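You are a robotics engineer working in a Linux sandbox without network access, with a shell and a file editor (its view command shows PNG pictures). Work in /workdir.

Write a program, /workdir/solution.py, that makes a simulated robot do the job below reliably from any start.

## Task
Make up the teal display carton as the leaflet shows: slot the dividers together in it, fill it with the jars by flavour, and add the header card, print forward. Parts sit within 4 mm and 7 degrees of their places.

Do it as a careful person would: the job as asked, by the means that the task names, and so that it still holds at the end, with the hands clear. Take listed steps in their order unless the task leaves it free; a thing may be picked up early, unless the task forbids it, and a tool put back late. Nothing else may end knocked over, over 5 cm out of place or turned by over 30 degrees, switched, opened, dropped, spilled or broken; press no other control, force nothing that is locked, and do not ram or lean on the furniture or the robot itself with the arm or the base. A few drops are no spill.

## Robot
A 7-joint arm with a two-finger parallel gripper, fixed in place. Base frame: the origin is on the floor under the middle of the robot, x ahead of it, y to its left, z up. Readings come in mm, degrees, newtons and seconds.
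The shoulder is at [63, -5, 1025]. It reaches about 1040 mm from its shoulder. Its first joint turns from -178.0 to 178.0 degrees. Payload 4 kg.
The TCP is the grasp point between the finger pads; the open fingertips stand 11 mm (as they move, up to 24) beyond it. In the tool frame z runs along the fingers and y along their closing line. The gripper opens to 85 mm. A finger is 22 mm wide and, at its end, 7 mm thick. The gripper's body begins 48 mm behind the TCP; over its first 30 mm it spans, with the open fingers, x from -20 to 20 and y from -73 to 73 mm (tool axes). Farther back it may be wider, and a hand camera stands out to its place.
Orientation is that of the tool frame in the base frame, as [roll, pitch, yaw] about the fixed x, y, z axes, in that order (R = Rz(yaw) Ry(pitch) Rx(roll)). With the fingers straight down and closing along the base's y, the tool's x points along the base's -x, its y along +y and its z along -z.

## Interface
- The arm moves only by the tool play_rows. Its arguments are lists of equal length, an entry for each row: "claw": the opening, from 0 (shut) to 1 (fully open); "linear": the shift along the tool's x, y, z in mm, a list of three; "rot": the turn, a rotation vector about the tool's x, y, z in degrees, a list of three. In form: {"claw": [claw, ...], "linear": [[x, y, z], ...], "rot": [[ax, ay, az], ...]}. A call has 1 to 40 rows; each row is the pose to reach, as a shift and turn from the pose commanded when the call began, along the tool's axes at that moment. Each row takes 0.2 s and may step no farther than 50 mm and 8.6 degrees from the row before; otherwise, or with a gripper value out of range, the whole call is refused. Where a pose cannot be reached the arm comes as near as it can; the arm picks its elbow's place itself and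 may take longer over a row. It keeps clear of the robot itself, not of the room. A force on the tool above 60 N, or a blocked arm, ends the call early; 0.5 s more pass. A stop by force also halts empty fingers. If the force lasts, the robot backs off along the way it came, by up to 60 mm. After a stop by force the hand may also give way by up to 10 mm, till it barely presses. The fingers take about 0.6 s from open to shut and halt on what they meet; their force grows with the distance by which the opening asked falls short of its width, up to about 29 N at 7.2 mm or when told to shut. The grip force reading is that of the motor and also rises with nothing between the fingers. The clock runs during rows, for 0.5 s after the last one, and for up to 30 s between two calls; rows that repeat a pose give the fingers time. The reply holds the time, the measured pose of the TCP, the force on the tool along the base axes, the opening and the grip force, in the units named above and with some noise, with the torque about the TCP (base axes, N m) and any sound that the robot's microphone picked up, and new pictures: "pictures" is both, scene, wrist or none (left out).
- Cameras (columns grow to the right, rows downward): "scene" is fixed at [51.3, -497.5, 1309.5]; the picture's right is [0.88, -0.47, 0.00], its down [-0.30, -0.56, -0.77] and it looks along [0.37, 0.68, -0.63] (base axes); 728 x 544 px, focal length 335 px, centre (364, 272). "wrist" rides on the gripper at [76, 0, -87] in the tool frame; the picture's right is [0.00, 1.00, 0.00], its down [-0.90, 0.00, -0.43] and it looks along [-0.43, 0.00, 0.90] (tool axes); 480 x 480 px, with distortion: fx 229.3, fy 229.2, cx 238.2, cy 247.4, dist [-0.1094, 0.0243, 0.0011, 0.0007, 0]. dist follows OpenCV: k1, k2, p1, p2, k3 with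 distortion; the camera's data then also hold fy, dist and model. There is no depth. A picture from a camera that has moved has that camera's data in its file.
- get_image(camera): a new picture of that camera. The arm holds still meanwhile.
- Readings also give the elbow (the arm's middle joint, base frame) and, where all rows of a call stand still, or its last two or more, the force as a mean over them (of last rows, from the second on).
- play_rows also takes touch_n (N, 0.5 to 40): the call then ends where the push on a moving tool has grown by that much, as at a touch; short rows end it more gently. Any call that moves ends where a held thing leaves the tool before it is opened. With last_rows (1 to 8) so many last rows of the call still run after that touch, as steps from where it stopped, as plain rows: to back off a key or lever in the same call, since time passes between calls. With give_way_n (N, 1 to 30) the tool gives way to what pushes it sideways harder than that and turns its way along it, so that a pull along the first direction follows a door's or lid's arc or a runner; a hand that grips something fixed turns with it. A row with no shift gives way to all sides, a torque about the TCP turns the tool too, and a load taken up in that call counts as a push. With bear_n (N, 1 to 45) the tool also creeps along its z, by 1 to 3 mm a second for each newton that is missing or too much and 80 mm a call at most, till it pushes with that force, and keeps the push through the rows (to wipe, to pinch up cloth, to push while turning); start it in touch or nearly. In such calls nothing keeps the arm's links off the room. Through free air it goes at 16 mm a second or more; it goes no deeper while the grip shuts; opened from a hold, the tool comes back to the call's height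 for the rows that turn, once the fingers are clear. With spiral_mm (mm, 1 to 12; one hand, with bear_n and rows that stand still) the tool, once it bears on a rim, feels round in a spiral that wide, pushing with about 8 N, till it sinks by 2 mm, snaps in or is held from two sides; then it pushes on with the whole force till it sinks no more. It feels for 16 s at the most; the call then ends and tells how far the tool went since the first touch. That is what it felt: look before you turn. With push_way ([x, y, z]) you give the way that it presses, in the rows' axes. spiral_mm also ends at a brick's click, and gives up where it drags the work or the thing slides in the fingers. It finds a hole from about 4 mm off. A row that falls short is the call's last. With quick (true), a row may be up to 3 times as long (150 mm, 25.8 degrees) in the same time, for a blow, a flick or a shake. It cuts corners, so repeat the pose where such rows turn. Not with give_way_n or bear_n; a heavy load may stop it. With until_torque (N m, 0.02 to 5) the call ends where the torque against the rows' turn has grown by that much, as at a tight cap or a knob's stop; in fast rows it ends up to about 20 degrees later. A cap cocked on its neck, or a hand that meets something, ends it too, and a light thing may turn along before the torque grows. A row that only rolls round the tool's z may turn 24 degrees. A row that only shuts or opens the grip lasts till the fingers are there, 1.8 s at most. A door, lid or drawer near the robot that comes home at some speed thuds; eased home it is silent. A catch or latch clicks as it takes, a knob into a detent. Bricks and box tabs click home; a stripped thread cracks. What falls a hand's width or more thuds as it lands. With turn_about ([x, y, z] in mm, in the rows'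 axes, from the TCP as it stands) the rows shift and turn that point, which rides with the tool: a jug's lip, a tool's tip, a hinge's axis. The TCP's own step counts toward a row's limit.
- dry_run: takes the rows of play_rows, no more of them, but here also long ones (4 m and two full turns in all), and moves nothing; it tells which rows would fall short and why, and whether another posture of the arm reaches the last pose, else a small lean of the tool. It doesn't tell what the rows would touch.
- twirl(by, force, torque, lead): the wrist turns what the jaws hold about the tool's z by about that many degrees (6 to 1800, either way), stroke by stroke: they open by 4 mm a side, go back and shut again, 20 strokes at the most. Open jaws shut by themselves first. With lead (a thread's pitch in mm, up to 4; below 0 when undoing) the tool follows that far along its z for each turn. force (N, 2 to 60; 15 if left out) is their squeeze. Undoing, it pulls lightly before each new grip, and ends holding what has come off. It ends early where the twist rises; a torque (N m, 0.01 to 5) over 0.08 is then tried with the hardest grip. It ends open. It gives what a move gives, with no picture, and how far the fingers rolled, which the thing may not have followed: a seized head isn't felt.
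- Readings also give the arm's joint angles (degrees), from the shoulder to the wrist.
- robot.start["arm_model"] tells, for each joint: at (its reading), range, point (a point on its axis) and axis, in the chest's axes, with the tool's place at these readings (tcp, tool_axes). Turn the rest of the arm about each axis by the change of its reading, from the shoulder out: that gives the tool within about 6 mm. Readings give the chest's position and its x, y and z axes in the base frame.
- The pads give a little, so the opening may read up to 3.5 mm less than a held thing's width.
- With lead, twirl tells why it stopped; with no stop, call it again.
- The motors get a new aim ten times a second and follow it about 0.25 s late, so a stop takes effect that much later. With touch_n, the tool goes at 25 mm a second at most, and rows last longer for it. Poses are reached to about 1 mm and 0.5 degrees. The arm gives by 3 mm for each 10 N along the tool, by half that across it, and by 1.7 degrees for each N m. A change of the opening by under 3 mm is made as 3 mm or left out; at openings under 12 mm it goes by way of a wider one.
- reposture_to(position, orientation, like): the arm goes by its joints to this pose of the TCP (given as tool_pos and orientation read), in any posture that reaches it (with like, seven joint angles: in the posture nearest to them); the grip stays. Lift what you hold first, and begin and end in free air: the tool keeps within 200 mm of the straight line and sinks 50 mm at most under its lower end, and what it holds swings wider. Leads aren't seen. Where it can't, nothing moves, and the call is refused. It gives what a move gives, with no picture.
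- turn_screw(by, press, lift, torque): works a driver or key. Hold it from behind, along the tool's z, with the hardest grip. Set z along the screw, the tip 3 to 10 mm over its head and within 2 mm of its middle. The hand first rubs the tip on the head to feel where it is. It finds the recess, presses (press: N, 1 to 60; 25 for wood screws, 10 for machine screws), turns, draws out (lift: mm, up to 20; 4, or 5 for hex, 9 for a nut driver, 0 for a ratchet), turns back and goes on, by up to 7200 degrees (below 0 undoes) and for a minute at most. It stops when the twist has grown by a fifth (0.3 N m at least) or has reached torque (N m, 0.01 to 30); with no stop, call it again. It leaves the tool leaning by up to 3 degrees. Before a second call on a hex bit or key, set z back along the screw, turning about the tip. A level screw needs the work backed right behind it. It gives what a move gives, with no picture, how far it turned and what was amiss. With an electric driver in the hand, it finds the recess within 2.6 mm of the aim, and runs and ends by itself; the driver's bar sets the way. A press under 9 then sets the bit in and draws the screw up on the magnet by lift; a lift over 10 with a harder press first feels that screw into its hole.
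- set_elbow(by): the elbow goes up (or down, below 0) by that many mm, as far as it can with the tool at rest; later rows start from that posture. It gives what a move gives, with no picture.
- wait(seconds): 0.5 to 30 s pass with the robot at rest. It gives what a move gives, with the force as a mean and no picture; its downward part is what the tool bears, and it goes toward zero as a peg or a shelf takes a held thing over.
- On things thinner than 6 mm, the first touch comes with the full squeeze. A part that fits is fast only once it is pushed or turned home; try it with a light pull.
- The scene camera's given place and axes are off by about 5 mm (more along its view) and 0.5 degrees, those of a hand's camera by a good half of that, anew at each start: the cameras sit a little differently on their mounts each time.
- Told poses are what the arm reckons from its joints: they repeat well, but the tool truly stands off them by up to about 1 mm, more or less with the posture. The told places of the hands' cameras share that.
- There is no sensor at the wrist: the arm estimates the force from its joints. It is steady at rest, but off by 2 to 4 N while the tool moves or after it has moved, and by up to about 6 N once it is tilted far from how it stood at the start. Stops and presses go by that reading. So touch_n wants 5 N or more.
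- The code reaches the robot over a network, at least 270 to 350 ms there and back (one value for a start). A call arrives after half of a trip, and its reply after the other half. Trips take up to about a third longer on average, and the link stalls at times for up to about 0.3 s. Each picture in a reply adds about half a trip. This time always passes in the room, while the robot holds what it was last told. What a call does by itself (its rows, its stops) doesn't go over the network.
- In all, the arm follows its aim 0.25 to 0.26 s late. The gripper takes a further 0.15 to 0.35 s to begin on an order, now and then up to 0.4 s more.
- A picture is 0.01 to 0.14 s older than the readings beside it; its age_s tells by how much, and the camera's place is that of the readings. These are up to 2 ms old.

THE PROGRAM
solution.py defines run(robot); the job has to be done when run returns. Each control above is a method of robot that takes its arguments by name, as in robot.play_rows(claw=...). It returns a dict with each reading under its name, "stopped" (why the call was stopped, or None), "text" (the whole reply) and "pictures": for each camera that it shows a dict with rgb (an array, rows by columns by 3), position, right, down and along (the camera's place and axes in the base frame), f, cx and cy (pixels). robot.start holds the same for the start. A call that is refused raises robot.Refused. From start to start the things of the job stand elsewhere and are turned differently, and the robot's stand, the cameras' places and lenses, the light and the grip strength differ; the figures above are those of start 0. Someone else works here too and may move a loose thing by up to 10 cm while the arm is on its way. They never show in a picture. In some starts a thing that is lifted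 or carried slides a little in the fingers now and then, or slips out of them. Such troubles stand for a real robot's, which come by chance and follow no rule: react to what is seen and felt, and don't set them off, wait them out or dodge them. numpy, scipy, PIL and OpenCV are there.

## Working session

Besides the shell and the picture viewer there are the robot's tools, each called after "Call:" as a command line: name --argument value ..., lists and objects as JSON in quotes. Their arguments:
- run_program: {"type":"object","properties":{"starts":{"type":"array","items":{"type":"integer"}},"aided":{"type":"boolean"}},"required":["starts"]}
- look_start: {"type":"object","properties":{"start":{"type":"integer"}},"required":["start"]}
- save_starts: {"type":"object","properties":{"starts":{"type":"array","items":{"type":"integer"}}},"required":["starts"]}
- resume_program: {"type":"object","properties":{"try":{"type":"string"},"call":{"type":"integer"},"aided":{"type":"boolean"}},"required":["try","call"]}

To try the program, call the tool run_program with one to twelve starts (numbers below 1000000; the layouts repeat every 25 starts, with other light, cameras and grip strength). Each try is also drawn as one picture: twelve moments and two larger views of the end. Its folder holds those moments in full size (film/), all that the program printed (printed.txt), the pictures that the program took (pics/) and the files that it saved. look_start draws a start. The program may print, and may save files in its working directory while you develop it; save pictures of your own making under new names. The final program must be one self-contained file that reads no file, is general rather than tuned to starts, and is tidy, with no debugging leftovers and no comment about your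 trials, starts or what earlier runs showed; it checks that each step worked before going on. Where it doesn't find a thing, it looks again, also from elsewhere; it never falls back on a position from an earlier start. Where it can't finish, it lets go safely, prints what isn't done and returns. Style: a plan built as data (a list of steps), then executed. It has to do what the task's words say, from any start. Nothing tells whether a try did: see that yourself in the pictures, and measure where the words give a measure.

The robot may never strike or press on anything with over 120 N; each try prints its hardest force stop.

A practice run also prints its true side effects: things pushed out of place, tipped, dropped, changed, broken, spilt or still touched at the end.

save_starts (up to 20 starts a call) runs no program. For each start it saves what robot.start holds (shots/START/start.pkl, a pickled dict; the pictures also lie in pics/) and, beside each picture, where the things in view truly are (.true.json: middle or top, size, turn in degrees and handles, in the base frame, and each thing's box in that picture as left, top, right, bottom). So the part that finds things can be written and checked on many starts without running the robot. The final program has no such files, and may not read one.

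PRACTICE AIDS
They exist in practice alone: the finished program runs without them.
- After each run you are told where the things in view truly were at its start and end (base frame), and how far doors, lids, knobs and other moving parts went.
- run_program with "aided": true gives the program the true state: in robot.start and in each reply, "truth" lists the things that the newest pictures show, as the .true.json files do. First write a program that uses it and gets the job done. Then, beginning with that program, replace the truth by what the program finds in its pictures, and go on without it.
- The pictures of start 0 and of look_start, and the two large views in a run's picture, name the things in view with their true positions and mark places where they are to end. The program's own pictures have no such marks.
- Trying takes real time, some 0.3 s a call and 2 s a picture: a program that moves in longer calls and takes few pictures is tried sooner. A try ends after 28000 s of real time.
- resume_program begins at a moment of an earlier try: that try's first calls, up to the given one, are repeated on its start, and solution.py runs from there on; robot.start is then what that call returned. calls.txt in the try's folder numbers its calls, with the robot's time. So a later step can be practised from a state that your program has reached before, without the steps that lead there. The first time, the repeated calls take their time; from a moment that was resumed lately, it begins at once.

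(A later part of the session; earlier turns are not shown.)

```bash
cd /workdir && cat src/a_geometry.py src/b_things.py src/d_arm.py
```

```text
"""Makes up the drink mix display: dividers, jars by flavour, header card.

Lengths are in mm and angles in degrees.  A pose is a 4 x 4 matrix.  The frame of
a thing has its origin in the middle of its foot, x to its right, y to its back.
"""
import itertools
from contextlib import suppress
from copy import copy
from dataclasses import dataclass, field, replace

import cv2
import numpy as np
from scipy.ndimage import gaussian_filter1d, maximum_filter
from scipy.optimize import least_squares, linear_sum_assignment
from scipy.spatial.transform import Rotation


# ----------------------------------------------------------------- geometry

X, Y, Z = np.eye(3)


def wrap(angle):
    return (angle + 180.0) % 360.0 - 180.0


def unit(v):
    return v / np.maximum(np.linalg.norm(v, axis=-1, keepdims=True), 1e-9)


def heading(angle):
    a = np.radians(angle)
    return np.stack([np.cos(a), np.sin(a), np.zeros_like(a)], -1)


def bearing(v):
    return float(np.degrees(np.arctan2(v[1], v[0])))


def pose(place=(0, 0, 0), yaw=0.0, tilt=0.0, lean=0.0):
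    """A frame turned about z, then leant about its x, then with its x tilted up."""
    (ca, ct, cl), (sa, st, sl) = (f(np.radians([yaw, tilt, lean])) for f in (np.cos, np.sin))
    frame = np.eye(4)
    frame[:3, :3] = (np.array([[ca, -sa, 0], [sa, ca, 0], [0, 0, 1]])
                     @ np.array([[1, 0, 0], [0, cl, -sl], [0, sl, cl]])
                     @ np.array([[ct, 0, -st], [0, 1, 0], [st, 0, ct]]))
    frame[:3, 3] = place
    return frame


def angles(frame):
    """The yaw, tilt and lean of a frame."""
    yaw, lean, dip = Rotation.from_matrix(frame[:3, :3]).as_euler("ZXY", degrees=True)
    return np.array([yaw, -dip, lean])


def origin(frame):
    return frame[:3, 3]


def yaw_of(frame):
    return bearing(frame[:3, 0])


def inverse(frame):
    return np.linalg.inv(frame)


def apply(frame, points):
    return np.asarray(points, float) @ frame[:3, :3].T + origin(frame)


def raised(frame, height):
    return pose(Z * height) @ frame


def turn_of(frame):
    return Rotation.from_matrix(frame[:3, :3]).as_rotvec(degrees=True)


def twist(shift, turn):
    frame = pose(shift)
    frame[:3, :3] = Rotation.from_rotvec(turn, degrees=True).as_matrix()
    return frame


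def gap(a, b):
    """The distance and the angle between two poses."""
    step = inverse(a) @ b
    return np.linalg.norm(origin(step)), np.linalg.norm(turn_of(step))


@dataclass(eq=False)
class Solid:
    """A box standing on its frame's origin, with its upright edges rounded."""
    frame: np.ndarray
    size: tuple
    rounding: float = 0.0

    def distance(self, points):
        half = np.array(self.size) / 2
        local = np.abs((points - origin(self.frame)) @ self.frame[:3, :3] - Z * half[2]) - half
        x, y, z = local[..., 0] + self.rounding, local[..., 1] + self.rounding, local[..., 2]
        side = np.hypot(np.maximum(x, 0), np.maximum(y, 0)) + np.minimum(np.maximum(x, y), 0) - self.rounding
        return np.hypot(np.maximum(side, 0), np.maximum(z, 0)) + np.minimum(np.maximum(side, z), 0)


def room_at(points, solids):
    """The distance from each point to the nearest solid."""
    return np.min([solid.distance(points) for solid in solids], 0)


def clearance(points, solids, ample=30.0):
    """The least distance between points and solids, as far as it is less than ample."""
    least = ample
    for solid in solids:
        low = points[points[:, 2] < origin(solid.frame)[2] + solid.size[2] + ample]
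        least = solid.distance(low).min(initial=least)
    return least


# --------------------------------------------------------- things and plan

TABLE = 740.0                   # nominal height of the table top
CARTON = (186.0, 184.0, 54.0)
CARTON_FLOOR = 4.0
CELL = 57.0                     # pitch of the cells
GRID_Y = -4.0                   # middle of the cells in the carton
INSIDE = 84.0                   # half the width of the carton's inside
HEADER_Y = 86.0                 # the slot in the back wall
SLOT = 4.0                      # width of grooves and slots
BLOCK = (100.0, 200.0, 22.0)    # the slotted block that holds the cards
BLOCK_PITCH, BLOCK_FLOOR = 41.0, 6.0
JAR = (50.0, 50.0, 84.0)
LID_RADIUS = 24.0
CARDS = {"brown": (178.0, 3.0, 50.0), "white": (166.0, 3.0, 50.0), "header": (160.0, 3.0, 150.0)}
KIT = ("brown", "brown", "white", "white", "header")    # in the block, front to back
LID_HUES = {"orange": 38.0, "lemon": 57.0, "guava": 123.0}
HUE_RANGES = {"orange": (24, 52), "lemon": (45, 77), "guava": (85, 160)}


def block_slot(index):
    return pose((0, (index - 2) * BLOCK_PITCH, BLOCK_FLOOR))


def leaning(seat, lean):
    """A card's frame in the block, leant about the middle of its slot."""
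    middle = Z * (BLOCK[2] - BLOCK_FLOOR) / 2
    return seat @ pose(middle, lean=lean) @ pose(-middle)


def upright(seat):
    return leaning(seat, -angles(seat)[2])


@dataclass(eq=False)
class Part:
    """A card or a jar, with its frame in whatever holds it: the block, the carton, the hand or the table."""
    kind: str
    seat: np.ndarray

    @property
    def size(self):
        return CARDS.get(self.kind, JAR)

    @property
    def name(self):
        return f"{self.kind} {'card' if self.kind in CARDS else 'jar'}"

    @property
    def middle(self):
        return apply(self.seat, Z * self.size[2] / 2)

    def lies_along(self, seat):
        """Whether a card's lower edge lies along that of a seat."""
        return np.abs(apply(inverse(seat) @ self.seat, np.outer((-0.5, 0.5), X * self.size[0]))[:, 1:]).max() < 4

    def solid(self, holder=np.eye(4)):
        return Solid(holder @ self.seat, self.size, 0.0 if self.kind in CARDS else JAR[0] / 2)


@dataclass
class Step:
    """A line of the plan: what it says, the Packer's method that does it and the part as it ends in the carton."""
    text: str
    action: str
    part: Part = None


def packed(kind, x, y, yaw=0.0):
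    return Part(kind, pose((x, y, CARTON_FLOOR), yaw))


ROWS = {"back": GRID_Y + CELL, "middle": GRID_Y, "front": GRID_Y - CELL}
COLUMNS = {"orange": -CELL, "lemon": 0.0, "guava": CELL}
SPARE_SLOTS = [block_slot(0), block_slot(1)]
HEADER = packed("header", 0, HEADER_Y)

PLAN = [
    Step("find the carton", "measure_carton"),
    Step("find the cards and the jars", "survey"),
    Step("slot in the back brown divider", "add_card", packed("brown", 0, GRID_Y + CELL / 2)),
    Step("slot in the front brown divider", "add_card", packed("brown", 0, GRID_Y - CELL / 2)),
    Step("bring the header within reach", "draw_block"),
    Step("slot in the left white divider", "add_card", packed("white", -CELL / 2, GRID_Y, 90)),
    Step("set the header aside to make room for the hand", "set_header_aside"),
    Step("slot in the right white divider", "add_card", packed("white", CELL / 2, GRID_Y, 90)),
    *(Step(f"put the {flavour} jar in the {row} row", "add_jar", packed(flavour, x, y))
      for row, y in ROWS.items() for flavour, x in COLUMNS.items()),
    Step("check the jars", "check_display"),
    Step("bring the header's slot within reach", "draw_carton"),
    Step("add the header card, print forward", "add_card", HEADER),
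    Step("put the carton back", "return_carton"),
    Step("check the display", "check_display"),
]


@dataclass
class Bench:
    """Where the things were last seen."""
    carton: np.ndarray = None
    block: np.ndarray = None
    stock: list = field(default_factory=lambda: [Part(kind, block_slot(k)) for k, kind in enumerate(KIT)])
    jars: list = field(default_factory=list)        # standing on the table
    strays: list = field(default_factory=list)      # jars that have come to rest in any other way
    spots: list = field(default_factory=list)       # where the jars stood at first
    contents: list = field(default_factory=list)

    @property
    def table(self):
        return TABLE if self.carton is None else origin(self.carton)[2]

    def card(self, kind):
        """The foremost card of a kind in the block."""
        return min((card for card in self.stock if card.kind == kind), key=lambda card: origin(card.seat)[1])

    def empty_slots(self):
        return [slot for slot in map(block_slot, range(len(KIT)))
                if all(gap(slot, card.seat)[0] > BLOCK_PITCH / 2 for card in self.stock)]

    def missing(self):
        """The flavours of the jars that are not accounted for."""
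        kinds = [part.kind for part in self.contents + self.jars + self.strays]
        return [flavour for flavour in COLUMNS for _ in range(len(ROWS) - kinds.count(flavour))]

    def on_carton(self, jar):
        return Solid(self.carton, (*CARTON[:2], 300)).distance(jar.middle) < JAR[0] / 3

    def parts(self, without=None):
        groups = ((self.carton, self.contents), (self.block, self.stock), (np.eye(4), self.jars + self.strays))
        return [part.solid(holder) for holder, parts in groups if holder is not None
                for part in parts if part is not without]

    def walls(self):
        wide, deep, tall = CARTON
        side, back, front = wide / 2 - INSIDE, deep / 2 - GRID_Y - INSIDE, deep / 2 + GRID_Y - INSIDE
        return [Solid(self.carton @ pose((x, y, 0)), (*size, tall)) for x, y, size in (
            ((side - wide) / 2, 0, (side, deep)), ((wide - side) / 2, 0, (side, deep)),
            (0, (deep - back) / 2, (wide, back)), (0, (front - deep) / 2, (wide, front)))]

    def solids(self, without=None):
        return (self.parts(without) + ([] if self.carton is None else self.walls())
                + ([] if self.block is None else [Solid(self.block, BLOCK)]))

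    def free_spots(self, without=None):
        """The spots, those with the most room around them first."""
        return sorted(self.spots, key=lambda spot: -room_at(origin(spot) + Z * 20, self.solids(without)))


# ---------------------------------------------------------------------- arm

# The hand's frame is the tool's turned over: x to the camera's side, z to the wrist.
TURN_OVER = np.diag([1.0, -1.0, -1.0, 1.0])
FULL_OPEN = 85.0
FOLDED = 255.0      # the elbow lets the wrist come no nearer to the shoulder


class Setback(Exception):
    """A step did not work; it may be tried again after a fresh look at the bench."""


class Jam(Setback):
    """A part did not go in; it may be tried again at once."""


def fingertip(opening):
    """How far the fingertips stand beyond the TCP."""
    return np.sqrt(57.15 ** 2 - (opening / 2 - 5) ** 2) - 32.7


def strokes(corners, spacing):
    """Points along the lines from corner to corner."""
    corners = np.asarray(corners, float)
    return np.vstack([np.linspace(a, b, 2 + int(np.linalg.norm(b - a) / spacing)) for a, b in zip(corners, corners[1:])])


def box_points(low, high, spacing):
    corners = list(itertools.product(*zip(low, high)))
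    return np.vstack([strokes(pair, spacing) for pair in itertools.combinations(corners, 2)
                      if np.count_nonzero(np.subtract(*pair)) == 1])


def hand_points(opening):
    """The outline of the fingers, their linkage, the camera and the wrist in the hand's frame."""
    half, tip = opening / 2, fingertip(opening)
    swing = np.radians(33.6) - np.arcsin((half - 5) / 57.15)
    knuckle = (13.5, 38.6 + 31.8 * np.cos(swing), 83.6 - 31.8 * np.sin(swing))
    finger = strokes([(0, half, -tip), (11, half, -tip), (11, half + 7.5, -tip), (0, half + 7.5, -tip),
                      (11, half + 7.5, -tip), (11, half + 8, 32 - tip), (13.5, half + 13, 37 - tip),
                      (13.5, half + 24.5, 45 - tip), knuckle, (13.5, knuckle[1], 100)], 3)
    parts = [finger * (sx, sy, 1) for sx in (-1, 1) for sy in (-1, 1)]
    parts += [box_points(low, high, 6) for low, high in (((58, -22, 78), (104, 22, 122)), ((30, -48, 130), (85, 48, 165)),
                                                         ((-65, -18, 72), (-35, 18, 130)))]
    parts += [heading(np.arange(0, 360, 10)) * radius + Z * z
              for z, radius in ((68, 36), (85, 39), (105, 39), (135, 47), (170, 47), (220, 47), (265, 55), (310, 65))]
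    return np.vstack(parts)


class Arm:
    """Moves the hand to poses in the base frame and keeps the latest readings."""

    def __init__(self, robot):
        self.robot = robot
        model = robot.start["arm_model"]
        joints = np.array(model["point"] + [model["tcp"]], float)
        self.shoulder = np.array(robot.start["chest position"]) + (*joints[0, :2], joints[1, 2])
        self.upper, self.fore, self.neck = (np.linalg.norm(joints[k + 2] - joints[k]) for k in (1, 3, 5))
        self.correction = np.eye(4)
        self.take(robot.start)
        self.aim, self.claw = self.hand, min(self.opening, FULL_OPEN)
        self.mount = inverse(self.hand) @ self.look().told

    def take(self, reply):
        self.reply, self.opening, self.push = reply, reply["opening"], reply["wrist_force"][2]
        self.hand = pose(reply["tool_pos"])
        self.hand[:3, :3] = Rotation.from_euler("xyz", reply["orientation"], degrees=True).as_matrix()
        self.hand = self.hand @ TURN_OVER
        if "wrist" in reply.get("pictures", {}):
            self.view = View(reply["pictures"]["wrist"], self.opening, self.correction)

    def azimuth(self, place):
        return bearing(place - self.shoulder)

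    def wrist(self, hand):
        """The wrist's middle, from the shoulder."""
        return apply(hand, Z * self.neck) - self.shoulder

    def spare_reach(self, hand):
        return self.upper + self.fore - 11 - np.linalg.norm(self.wrist(hand))

    def wrist_angles(self, hand):
        """How far the wrist is bent and rolled at a pose within reach, with the elbow up."""
        wrist = self.wrist(hand)
        span, out = max(np.linalg.norm(wrist), FOLDED), unit(wrist)
        along = (span ** 2 + self.upper ** 2 - self.fore ** 2) / (2 * span)
        elbow = out * along + unit(Z - out * out[2]) * np.sqrt(self.upper ** 2 - along ** 2)
        forearm = unit(wrist - elbow) @ hand[:3, :3]
        return np.degrees(np.arccos(-forearm[2])), abs(bearing(forearm))

    def too_far(self, hand):
        return self.spare_reach(hand) < 0 or self.wrist_angles(hand)[0] > 114

    def strain(self, hand):
        """How awkward a pose is; infinite where it is out of reach."""
        if self.too_far(hand) or np.linalg.norm(self.wrist(hand)) < FOLDED:
            return np.inf
        spare, (bend, roll) = self.spare_reach(hand), self.wrist_angles(hand)
        if roll > 162:
            return np.inf
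        return max(0, 30 - spare) / 10 + max(0, 30 - bend) / 4 + max(0, bend - 100) / 7 + (roll / 110) ** 4

    def within_reach(self, hand):
        """The pose, drawn toward the robot as far as is needed to reach it."""
        while self.too_far(hand) and np.linalg.norm(self.wrist(hand)[:2]) > 300:
            hand = pose(-2 * unit(self.wrist(hand) * (1, 1, 0))) @ hand
        return hand

    def viewpoint(self, target, yaw, slant, distance):
        """The pose that shows a target clear of the fingers, along a line of sight that slants toward yaw."""
        sight = unit(self.mount[:3, :3] @ (0, -0.25, 1))
        hand = pose(yaw=yaw, tilt=slant - np.degrees(np.arcsin(sight[0])))
        return pose(target - apply(hand, origin(self.mount) + sight * distance)) @ hand

    def line(self, start, end, step=40.0, turn=7.5):
        """Poses from start to end, turning the way that keeps the last joint off its stop."""
        ends = []
        for hand in (start, end):
            yaw, tilt, lean = angles(hand)
            outward = self.azimuth(origin(hand))
            ends.append(np.array([*origin(hand), outward + wrap(yaw - outward), tilt, lean]))
        change = ends[1] - ends[0]
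        count = int(np.ceil(max(np.linalg.norm(change[:3]) / step, np.linalg.norm(change[3:]) / turn) - 1e-6))
        return [pose(v[:3], *v[3:]) for v in np.linspace(*ends, count + 1)[1:]]

    def play(self, poses, look=False, **options):
        """Goes through the poses, one a row.  Tells whether it got to the last."""
        poses = list(poses) or [self.aim]
        poses += poses[-1:] * (2 if look else 0)
        for first in range(0, len(poses), 40):
            rows = poses[first:first + 40]
            steps = [TURN_OVER @ inverse(self.aim) @ hand @ TURN_OVER for hand in rows]
            if look and first + 40 >= len(poses):
                options["pictures"] = "wrist"
            self.take(self.robot.play_rows(claw=[self.claw / FULL_OPEN] * len(rows),
                                           linear=[origin(step).tolist() for step in steps],
                                           rot=[turn_of(step).tolist() for step in steps], **options))
            miss = inverse(rows[-1]) @ self.hand
            dbg('      miss', origin(miss), turn_of(miss))  #dbg
            if self.reply["stopped"] or np.linalg.norm(origin(miss)) > 4 or np.linalg.norm(turn_of(miss)) > 2:
                self.aim = self.hand
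                return False
            self.aim = rows[-1] @ twist(0.2 * origin(miss), 0.2 * turn_of(miss))
        return True

    def move(self, goal, step=40.0, turn=7.5, **options):
        return self.play(self.line(self.aim, goal, step, turn), **options)

    def feel(self, goal, force=8.0, **options):
        """A slow move that ends at a touch."""
        return self.move(goal, step=4.0, turn=2.0, touch_n=force, **options)

    def lower(self, goal, step=4.0, force=8.0):
        """Goes over a goal and slowly down to it, ending at a touch."""
        over = raised(goal, origin(self.aim)[2] - origin(goal)[2])
        return self.play(self.line(self.aim, over, 4.0, 2.0) + [over] + self.line(over, goal, step), touch_n=force)

    def grip(self, opening, look=False):
        self.claw = opening
        self.play([self.aim] * 2, look)

    def look(self):
        self.view = View(self.robot.get_image(camera="wrist")["pictures"]["wrist"], self.opening, self.correction)
        return self.view

    def contorted(self):
        joints = self.reply["joint angles"]
        return abs(joints[2]) > 60 or joints[5] < 0

    def raise_elbow(self):
        """Brings the elbow back up where it has swung far to one side."""
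        out, elbow = unit(self.wrist(self.hand)), np.array(self.reply["elbow"]) - self.shoulder
        swung, up = elbow - out * (elbow @ out), unit(Z - out * out[2])
        if unit(swung) @ up < 0.8 and abs(self.reply["joint angles"][6]) < 110:
            self.take(self.robot.set_elbow(by=float(np.linalg.norm(swung) * up[2] - swung[2])))

    def face(self, azimuth):
        """Takes the ready posture: elbow up, hand high and the last joint in mid range."""
        ready = pose(self.shoulder + heading(azimuth) * 400 + Z * 65, azimuth)
        turned = Rotation.from_matrix((ready @ TURN_OVER)[:3, :3]).as_euler("xyz", degrees=True)
        try:
            self.take(self.robot.reposture_to(position=origin(ready).tolist(), orientation=turned.tolist(),
                                              like=[azimuth, 15, 0, 80, 0, 85, 0]))
            self.aim = ready if gap(ready, self.hand)[0] < 2 else self.hand
        except self.robot.Refused:
            self.move(ready)
```

```bash
cd /workdir && cat src/e_planning.py src/f_looking.py
```

```text
# ----------------------------------------------------------------- planning

CARD_OPENING, JAR_OPENING, STRAY_OPENING, JAR_RELEASE = 15.0, 70.0, 62.0, 58.0
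ENTRY = CARTON[2] - CARTON_FLOOR    # a part is so far above its seat when it meets the rim
HOVER = 22.0                        # the room left under what is carried
SAG = 10.0                          # and more in case it has slid in the fingers
SWING = 45.0                        # a card that has jammed may have swung down by so much


def outline(part):
    """Points on the edges of a part, in the frame of what holds it."""
    wide, deep, tall = part.size
    if part.kind in CARDS:
        return apply(part.seat, box_points((-wide / 2, -deep / 2, 0), (wide / 2, deep / 2, tall), 4))
    return apply(part.seat, np.vstack([heading(np.arange(0, 360, 12)) * wide / 2 + Z * z for z in (0, 25, 50, tall)]))


def plan_route(arm, goal, points, bench, step):
    """Poses that take the hand up, across and down to a goal, clear of a jar wherever one may have been put."""
    solids, floor = bench.solids(), bench.table + JAR[2]

    def room(hands):
        return clearance(np.vstack([apply(hand, points) for hand in hands]), solids)

    def through(corners, *pace):
        return [arm.within_reach(hand) for a, b in zip(corners, corners[1:]) for hand in arm.line(a, b, *pace)]

    ends = (arm.aim, goal)
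    turn, tight = gap(*ends)[1], min(room([goal]), HOVER) - 1.5
    lowest = min(origin(end)[2] for end in ends)
    if np.linalg.norm((origin(goal) - origin(arm.aim))[:2]) > 30 or turn > 20:
        lowest = max(lowest, floor + HOVER - min((points @ end[2, :3]).min() for end in ends))
    for height in lowest + np.arange(0, 300, 15):
        over = [arm.within_reach(raised(end, max(0, height - origin(end)[2]))) for end in ends]
        if room(over) < HOVER - 1 or room([goal] + through([goal, over[1]], 10, 4)) < tight:
            continue
        direct = over[:1] + arm.line(*over, 10, 4)
        middle = direct[len(direct) // 2]
        inward = -heading(arm.azimuth(origin(middle))) * np.clip(220 - arm.spare_reach(middle), 0, 100) / 100
        for detour in (60, 130) if turn > 45 else (0, 60, 130):
            corners = [over[0], arm.within_reach(pose(inward * detour) @ middle), over[1]]
            across = through(corners, 12, 4)
            if room(over + across) >= HOVER - 1 and all(np.linalg.norm(arm.wrist(hand)) > FOLDED + 30 for hand in across):
                legs = [through(leg, step) for leg in ([ends[0], over[0]], corners, [over[1], goal])]
                return [hand for leg in legs for hand in leg + leg[-1:]]
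    raise Setback("no clear way for the hand")


def crowding(room, least):
    """A cost that grows as the room falls toward the least that will do, and is infinite below."""
    return np.inf if room < least else max(0, least + 6 - room) ** 2 / 6


@dataclass(order=True)
class Grip:
    """A way to move a part: the hand's frame in the part's, and the frame in which the part ends."""
    cost: float
    hand: np.ndarray = field(default=None, compare=False)
    seat: np.ndarray = field(default=None, compare=False)


def hand_cost(arm, hand, lift, points, solids, least):
    """How awkward and how crowded it is to work at a pose and to rise from it."""
    outward = max(0, hand[:3, 2] @ heading(arm.azimuth(origin(hand))))
    cost = max(arm.strain(hand), arm.strain(raised(hand, lift))) + 15 * outward
    return cost + crowding(clearance(apply(hand, points), solids), least) if np.isfinite(cost) else cost


def card_grips(arm, bench, card, holder):
    """The grips by which a card can be drawn out of its holder."""
    length, _, tall = card.size
    frame, solids, points = holder @ upright(card.seat), bench.solids(card), hand_points(CARD_OPENING)
    depth = 22 if card.kind == "header" else 15
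    grips = []
    for along, yaw, tilt in itertools.product(np.linspace(-0.3, 0.3, 7) * length, (0, 180), range(-28, 50, 7)):
        grip = pose((along, 0, tall - depth), yaw, tilt) @ pose(Z * 12)
        cost = abs(along) / 15 + (tilt / 25) ** 2 + hand_cost(arm, frame @ grip, 45, points, solids, 2)
        grips.append(Grip(cost, grip))
    return sorted(grip for grip in grips if np.isfinite(grip.cost))


def card_placing(arm, holder, seats, grips, solids, lift=95):
    """The best of the grips for setting a card into one of the seats of a holder."""
    points, best = hand_points(CARD_OPENING), Grip(np.inf)
    for grip, seat in itertools.product(grips, seats):
        if grip.cost < best.cost:
            cost = grip.cost + hand_cost(arm, holder @ seat @ grip.hand, lift, points, solids, 2)
            best = min(best, Grip(cost, grip.hand, seat))
    return best


def seats_of(goal):
    """A divider may go in either way round; the header may not."""
    return [goal.seat] if goal.kind == "header" else [goal.seat, goal.seat @ pose(yaw=180)]


def best_heading(arm, foot, grip, yaws, opening, solids, least):
    """The cost and the yaw of the best way to hold a jar that stands at foot."""
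    points = hand_points(opening)
    solids = [solid for solid in solids if solid.distance(origin(foot) + Z * 20) < 170]
    return min((hand_cost(arm, foot @ pose(yaw=yaw) @ grip, JAR[2] + HOVER, points, solids, least), yaw) for yaw in yaws)


def jar_hold(tilt):
    return pose(Z * (JAR[2] - 13), tilt=tilt) @ pose(Z * 8)


def jar_placing(arm, bench, goal, hold):
    """The cost and the turn of the best way to set a held jar into its cell."""
    yaws = np.arange(0, 360, 7.5) - yaw_of(hold)
    return best_heading(arm, bench.carton @ goal.seat, hold, yaws, JAR_RELEASE, bench.solids(goal), -1.5)


def jar_grip(arm, bench, jar, goal, opening):
    grips = []
    for tilt in (12, 18, 24, 30, 36):
        hold = jar_hold(tilt)
        cost, yaw = best_heading(arm, jar.seat, hold, np.arange(0, 360, 10), opening, bench.solids(jar), (opening - 60) / 3)
        grips.append(Grip(cost + jar_placing(arm, bench, goal, hold)[0] + tilt / 12, pose(yaw=yaw) @ hold))
    return min(grips)


def rescue_grip(arm, bench, jar, least):
    """The best way to take up a stray jar and stand it on a free spot, or else to lay it there for another grip."""
    table = Solid(raised(bench.carton, -50), (3000, 3000, 50))
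    solids, points = bench.solids(jar), hand_points(STRAY_OPENING)
    spots, grips = bench.free_spots(jar)[:3], []
    for height, yaw, tilt in itertools.product((26, 42, 58, 72), range(0, 360, 12), range(-150, 151, 15)):
        grip = pose(Z * height, yaw, tilt) @ pose(Z * 8)
        hand = jar.seat @ grip
        level, shallow = hand[2, 2] > 0.6 and abs(hand[2, 1]) < 0.22, jar.solid().distance(apply(hand, Z * 22)) > -5
        if level and shallow and clearance(apply(hand, points), [table, jar.solid()]) > 4:
            cost = hand_cost(arm, hand, JAR[2], points, solids, least) + 3 * abs(hand[2, 1]) + abs(height - 45) / 15
            grips.append(Grip(cost + 4 * (1 - hand[2, 2]), grip, pose(yaw=-yaw)))
    best = Grip(np.inf)
    for grip in sorted(grips):
        side = -np.sign(angles(grip.seat @ grip.hand)[1])
        lying = pose(Z * JAR[0] / 2, tilt=90 * side) @ pose(-Z * JAR[2] / 2)
        for (effort, attitude), spot, yaw in itertools.product(((0, pose()), (14, lying)), spots, range(0, 360, 20)):
            seat = spot @ pose(yaw=yaw) @ attitude @ grip.seat
            hand = seat @ grip.hand
            cost = grip.cost + effort + 4 * (1 - hand[2, 2])
            if cost < best.cost and hand[2, 2] > 0.2 and clearance(apply(hand, points), [table]) > 12:
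                cost += hand_cost(arm, hand, JAR[2] + HOVER, points, solids, 4)
                best = min(best, Grip(cost + crowding(clearance(outline(Part(jar.kind, seat)), solids), 4), grip.hand, seat))
    return best


def carton_draw(arm, bench):
    """The least pull of the carton toward the robot after which the header can be put in."""
    grips, inward = card_grips(arm, bench, bench.card("header"), bench.block), -heading(arm.azimuth(origin(bench.carton)))
    costs = [(card_placing(arm, pose(inward * pull) @ bench.carton, [HEADER.seat], grips, []).cost
              + (6 + pull / 30 if pull else 0), pull) for pull in range(0, 161, 20)]
    return inward * min(costs)[1]


def block_path(block, pull, turn):
    """The frames of the block as it is drawn toward its front and turned on the way."""
    return list(itertools.accumulate([block] + [pose((0, -pull / 12, 0), turn / 12)] * 12, np.matmul))


def block_draw(arm, bench):
    """The least pull and turn of the block after which the header can be taken out of it."""
    others = replace(bench, block=None).solids()
    points = np.vstack([outline(card) for card in bench.stock] + [box_points((-50, -100, 0), (50, 100, 22), 5)])
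    least, best = min(8, clearance(apply(bench.block, points), others) - 1), (np.inf, 0, 0)
    draws = [(pull, turn) for pull in (0, 14, 26, 38) for turn in (0, -7, 7, -14, 14, -21, 21) if abs(turn) <= pull]
    for pull, turn in draws:
        effort = 5 + pull / 20 + abs(turn) / 10 if pull else 0
        path = block_path(bench.block, pull, turn)
        if effort < best[0] and clearance(np.vstack([apply(frame, points) for frame in path[::3]]), others) >= least:
            grips = card_grips(arm, replace(bench, block=path[-1]), bench.card("header"), path[-1])
            best = min(best, (effort + card_placing(arm, path[-1], SPARE_SLOTS, grips, []).cost, pull, turn))
    return best[1:]


# ------------------------------------------------------------------ looking

# Wide views, as: turn from the carton's azimuth, distance short of the carton, tilt of the hand.
LOOKOUTS = ((0, 170, 35), (30, 170, 35), (-3, 290, 4), (-22, 170, 35), (-30, 300, 6),
            (25, 260, 8), (42, 110, 35), (18, 60, 40), (-14, 60, 35))
# Close views of the carton, as: turn of the hand from its azimuth, slant of the line of sight.
CARTON_VIEWS = ((70, 18), (70, -12), (0, -8), (-70, -12), (-70, 18))


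class Scout:
    """Takes the hand about the bench and keeps track of the things on it."""

    def __init__(self, robot):
        self.robot, self.arm, self.bench = robot, Arm(robot), Bench()
        self.held = None            # the part in the fingers, with its frame in the hand's
        self.last_held = None       # its frame when it was last felt there
        self.cast = 0.0             # how far the light shifts the hues of the lids
        self.drift = np.zeros(3)    # how far the work has shifted the carton
        self.aside = 0.0            # by how much views are turned, so that each attempt at a step sees things anew

    def route(self, goal):
        arm = self.arm
        points = [hand_points(max(arm.opening, arm.claw))]
        if self.held:
            points += [outline(self.held), outline(self.held) - SAG * arm.aim[2, :3]]
        return plan_route(arm, goal, np.vstack(points), self.bench, 30 if self.held else 42)

    def withdraw(self):
        """Takes the empty hand high up and the arm back to its ready posture."""
        arm = self.arm
        high = arm.within_reach(raised(arm.aim, max(self.bench.table + 330 - origin(arm.aim)[2], 0)))
        if not any(arm.play(self.route(high)) for _ in range(2)):
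            raise Setback("the hand did not get clear of the bench")
        arm.face(arm.azimuth(origin(arm.aim)))

    def travel(self, goal, look=False):
        arm = self.arm
        if not self.held and arm.contorted():
            self.withdraw()
        elif not self.held:
            arm.raise_elbow()
        arrived = arm.play(self.route(goal), look)
        self.check_hold()
        if not arrived:
            raise Setback("the hand did not get where it should")
        return arm.view

    def check_hold(self):
        arm = self.arm
        if not self.held:
            return
        self.last_held = arm.hand @ self.held.seat
        if arm.opening < max(self.held.size[1] - 10, 1.0) or "left the tool" in str(arm.reply["stopped"]):
            name, self.held = self.held.name, None
            raise Setback(f"the {name} has slipped out of the fingers")

    def in_the_way(self, without=None):
        """The solids that may hide something from the hand's camera."""
        tall = [solid for solid in self.bench.parts(without) if solid.size[2] > CARTON[2]]
        return tall + ([self.held.solid(self.arm.hand)] if self.held else [])

    def lookout(self, near, turn, short, tilt):
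        arm = self.arm
        azimuth, distance = arm.azimuth(near) + turn - self.aside / 3, np.linalg.norm((near - arm.shoulder)[:2])
        place = arm.shoulder * (1, 1, 0) + heading(azimuth) * max(distance - short, 320) + Z * (self.bench.table + 350)
        return self.travel(arm.within_reach(pose(place, azimuth + self.aside, tilt)), look=True)

    def inspect(self, target, yaws, slants, distance):
        """A close view of a target from the easiest of the given directions; earlier ones are preferred."""
        arm, solids, points = self.arm, self.bench.solids(), hand_points(self.arm.claw)
        hands = [arm.within_reach(arm.viewpoint(target, yaw + self.aside, slant, distance + more))
                 for more in (0, 40, 90) for slant in slants for yaw in yaws]
        costs = [arm.strain(hand) + crowding(clearance(apply(hand, points), solids), 8) + 4 * k / len(hands)
                 for k, hand in enumerate(hands)]
        return self.travel(hands[int(np.argmin(costs))], look=True)

    def spot_carton(self):
        """Roughly where the carton is, from the fixed camera or else from a look round."""
        near = spot_carton(View(self.robot.get_image(camera="scene")["pictures"]["scene"]))
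        for azimuth in (0, -50, -100, 50, 100, 150):
            if near is None:
                self.arm.face(azimuth)
                near = spot_carton(self.lookout(self.arm.shoulder + heading(azimuth) * 600, 0, 170, 35))
        if near is None:
            raise Setback("the carton is not in sight")
        return near

    def note_carton(self, view, near):
        """Finds the carton in a view, turned as nearly as it can be as before.  Tells whether it did."""
        bench = self.bench
        found = search_carton(view, near * (1, 1, 0), bench.table)
        rise, least = (5.0, 0.3) if bench.carton is None else (0.01, 0.5)
        if found is not None and bench.carton is not None:
            found = found @ pose(yaw=90 * round((yaw_of(bench.carton) - yaw_of(found)) / 90))
        fit = max((fit_carton(view, guess, [part.solid(guess) for part in bench.contents if part.size[2] > CARTON[2]], rise=rise)
                   for guess in (bench.carton, found) if guess is not None), default=Fit(0))
        dbg('note_carton', fit.frame, fit.share)  #dbg
        if fit.share > least:
            bench.carton = fit.frame
        return fit.share > least

    def relocate_carton(self, near):
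        """Finds the carton in a wide view, which it returns."""
        for lookout in LOOKOUTS:
            if self.note_carton(self.lookout(near, *lookout), near):
                return self.arm.view
        raise Setback("the carton is not in sight")

    def measure_carton(self):
        """Finds the empty carton and its front, and how the hand's camera sits on its mount."""
        arm, bench = self.arm, self.bench
        near = self.spot_carton() if bench.carton is None else origin(bench.carton)
        arm.face(arm.azimuth(near))
        arm.claw = 0.0
        views = [self.relocate_carton(near)]
        rim = apply(bench.carton, Z * CARTON[2])
        for turn, slant in CARTON_VIEWS:
            hand = arm.viewpoint(rim, arm.azimuth(rim) + turn + self.aside, slant, 255)
            views.append(self.travel(arm.within_reach(hand), look=True))
        turned = [calibrate(views, bench.carton @ pose(yaw=yaw))[1] for yaw in range(0, 360, 90)]
        *_, (_, _, rival), (correction, carton, agreed) = sorted((calibrate(views, frame) for frame in turned),
                                                                 key=lambda found: found[2].mean())
        dbg('calibrated', origin(correction), turn_of(correction), carton, rival.mean(), agreed)  #dbg
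        if (agreed - rival).mean() < 0.06 or agreed[1:].min() < 0.5:
            raise Setback("the views of the carton disagree")
        arm.correction, bench.carton = correction, carton

    def note_block(self, views):
        """Finds the block where it was, or else anywhere near the carton.  Tells whether it did."""
        bench, fits = self.bench, [Fit(0)]
        yaws = np.arange(0, 360, 3) if bench.block is None else yaw_of(bench.block) + np.arange(-60, 61, 3)
        for guess in (bench.block, *search_block(views, origin(bench.carton), bench.table, bench.stock, yaws)):
            if guess is not None:
                nearest_first = sorted(views, key=lambda view: np.linalg.norm(view.eye - origin(guess)))
                block, _, agreed = fit_block(nearest_first, guess, bench.stock, [])
                fits.append(Fit(agreed.mean(), block))
        dbg('note_block', max(fits).frame, *[fit.share for fit in fits])  #dbg
        if max(fits).share > 0.4:
            bench.block = max(fits).frame
        return max(fits).share > 0.4

    def side_views(self, target, slants):
        """Close views of a target from its left and from its right."""
        turns = np.array([70, 45, 20])
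        return [self.inspect(target, self.arm.azimuth(target) + side * turns, slants, 240) for side in (1, -1)]

    def loose_lids(self, views):
        """The lids that the views show, but for those of the packed jars."""
        bench = self.bench
        filled = [part.solid(bench.carton) for part in bench.contents if part.kind in COLUMNS]
        return [lid for lid in search_lids(views, origin(bench.carton), 600, bench.table + JAR[2])
                if lid.score > 0.43 and lid.coloured and clearance(lid.place[None], filled) > 0]

    def note_jars(self, lids):
        """Notes the upright jars that are still to be packed.  Returns the lids whose flavours may be mixed up."""
        bench = self.bench
        bench.jars, bench.strays = [], []
        matches = match_lids(lids, bench.missing())
        dbg('note_jars', len(lids), *[f'{f[0]} {l.place[:2].round()} {l.score:.2f} {l.hue:.0f}+{l.doubt:.0f}' for l, f in matches])  #dbg
        for lid, flavour in matches:
            jar = Part(flavour, pose(lid.place - Z * JAR[2]))
            (bench.strays if bench.on_carton(jar) else bench.jars).append(jar)
        if len(matches) > len(ROWS):
            self.cast = np.median([lid.hue - LID_HUES[flavour] for lid, flavour in matches if flavour != "guava"])
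        unclear = {lid: flavour for lid, flavour in matches if lid.unclear}
        return list(unclear) if len({*unclear.values(), *bench.missing()}) > 1 else []

    def note_strays(self, views):
        """Searches the views for the missing jars in any attitude."""
        bench = self.bench
        for flavour in bench.missing():
            fit = JarSearch(views, LID_HUES[flavour] + self.cast).best(origin(bench.carton), 520, bench.table, bench.solids())
            dbg('note_strays', flavour, fit.share, fit.frame @ pose(Z * 42))  #dbg
            if fit.share > (0.4 if len(views) < len(LOOKOUTS) else 0.3):
                bench.strays.append(Part(flavour, fit.frame))

    def survey(self):
        """Looks over the bench, from one place after another, until all the things are found."""
        bench = self.bench
        self.arm.claw = 0.0
        views, block_seen = [self.relocate_carton(origin(bench.carton))], not bench.stock
        for lookout in LOOKOUTS[1:]:
            views.append(self.lookout(origin(bench.carton), *lookout))
            if len(views) >= 3:
                block_seen = block_seen or self.note_block(views)
                lids = self.loose_lids(views)
                if (unclear := self.note_jars(lids)) and block_seen:
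                    self.note_jars([Lid(views + self.side_views(lid.place, (36, 28)), lid.place, lid.score)
                                    if lid in unclear else lid for lid in lids])
                if len(views) >= 5:
                    self.note_strays(views)
                if block_seen and not bench.missing():
                    bench.spots = bench.spots or [jar.seat for jar in bench.jars]
                    return
        raise Setback("some jars are not in sight" if block_seen else "the cards are not in sight")

    def sight_stray(self, jar):
        """Brings a stray jar's frame up to date from two close views."""
        self.arm.claw = 0.0
        search = JarSearch(self.side_views(jar.middle, (20, 8)), LID_HUES[jar.kind] + self.cast)
        fit = search.best(jar.middle, 40, self.bench.table, self.bench.solids(jar))
        dbg('sight_stray', fit.share, fit.frame @ pose(Z * 42))  #dbg
        if fit.share < 0.42:
            raise Setback(f"the fallen {jar.name} is not where it was")
        jar.seat = fit.frame

    def sight_carton(self, pushed=0 * X):
        """The carton's frame, brought up to date from the latest picture.  It is expected where it was pushed."""
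        bench, expected = self.bench, pose(pushed) @ self.bench.carton
        view, solids = self.arm.view, self.in_the_way()
        fits = [fit_carton(view, expected @ pose(shift), solids) for shift in (0 * X, 7 * X, -7 * X, 7 * Y, -7 * Y)]
        fit = max(fits + [fit_carton(view, expected, solids, (2.5, 2))], key=lambda fit: fit.share - gap(fit.frame, expected)[0] / 100)
        dbg('sight_carton', fit.frame, 'moved', inverse(expected) @ fit.frame, fit.share)  #dbg
        if fit.share < (0.35 if gap(fit.frame, expected)[0] < 2.5 else 0.5):
            raise Setback("the carton is not where it was")
        self.drift += origin(fit.frame) - origin(bench.carton)
        bench.carton = fit.frame
        return fit.frame

    def sight_block(self, views, card):
        """Brings the block and its cards up to date from close views of one of them."""
        bench = self.bench
        block, seats, agreed = fit_block(views, bench.block, bench.stock, replace(bench, block=None).solids())
        dbg('sight_block', block, 'moved', inverse(bench.block) @ block, agreed, np.array([s[0, 3] for s in seats]), np.array([angles(s)[2] for s in seats]))  #dbg
        if agreed.mean() < 0.45 or agreed[bench.stock.index(card)] < 0.3:
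            raise Setback(f"the {card.name} is not where it was")
        bench.block = block
        for part, seat, share in zip(bench.stock, seats, agreed):
            if share > 0.45:
                part.seat = seat

    def sight_divider(self):
        """Brings the line of the held divider up to date from the latest picture.  Tells whether that shows it."""
        fit = fit_card(self.arm.view, self.held.solid(self.arm.hand))
        if fit.share > 0.7:
            self.held.seat = self.held.seat @ fit.frame
        return fit.share > 0.5

    def lid_shift(self, view, jar, holder):
        """How far a close view shows a standing jar's lid from where it should be; None if it is not there."""
        top = apply(holder @ jar.seat, Z * JAR[2])
        lids = [lid for lid in search_lids([view], top, 60, top[2])
                if np.linalg.norm(lid.place - top) < 10 and (lid.misfit(jar.kind) < 1 or not lid.coloured)]
        seen, agreed = fit_lid(view, lids[0].place) if lids else (top, 0.0)
        dbg('lid_shift', jar.kind, seen - top, agreed, *[f'{l.score:.2f} {l.hue:.0f}+{l.doubt:.0f}' for l in lids[:1]])  #dbg
        return (seen - top) * (1, 1, 0) if agreed > 0.5 else None

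    def shown_packed(self, part):
        """Whether the latest picture shows a part in its place in the carton."""
        view, carton = self.arm.view, self.bench.carton
        if part.kind in COLUMNS:
            shift = self.lid_shift(view, part, carton)
            return shift is not None and np.linalg.norm(shift) < 5
        if part.kind == "header":
            dbg('print_share', print_share(view, carton @ part.seat))  #dbg
            return print_share(view, carton @ part.seat) > 0.2
        return fit_card(view, part.solid(carton), self.in_the_way()).share > 0.4

    def not_packed(self, parts):
        """Those of the parts that no view from above, of up to three, shows in their places in the carton."""
        arm, bench = self.arm, self.bench
        arm.claw = 0.0
        middle = apply(bench.carton, Z * CARTON[2])
        for turns, slants in (((0, 45, -45), (0, -8)), ((80, 55), (-4, 6)), ((-80, -55), (6, -4))):
            if parts and self.note_carton(self.inspect(middle, arm.azimuth(middle) + np.array(turns), slants, 280), middle):
                parts = [part for part in parts if not self.shown_packed(part)]
        return parts

    def check_display(self):
        """Checks the jars and the header; the dividers, checked as they went in, are hidden between the jars."""
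        amiss = self.not_packed([part for part in self.bench.contents if part.size[2] > CARTON[2]])
        if amiss:
            raise Setback("not seen in its place: " + ", ".join(part.name for part in amiss))
```

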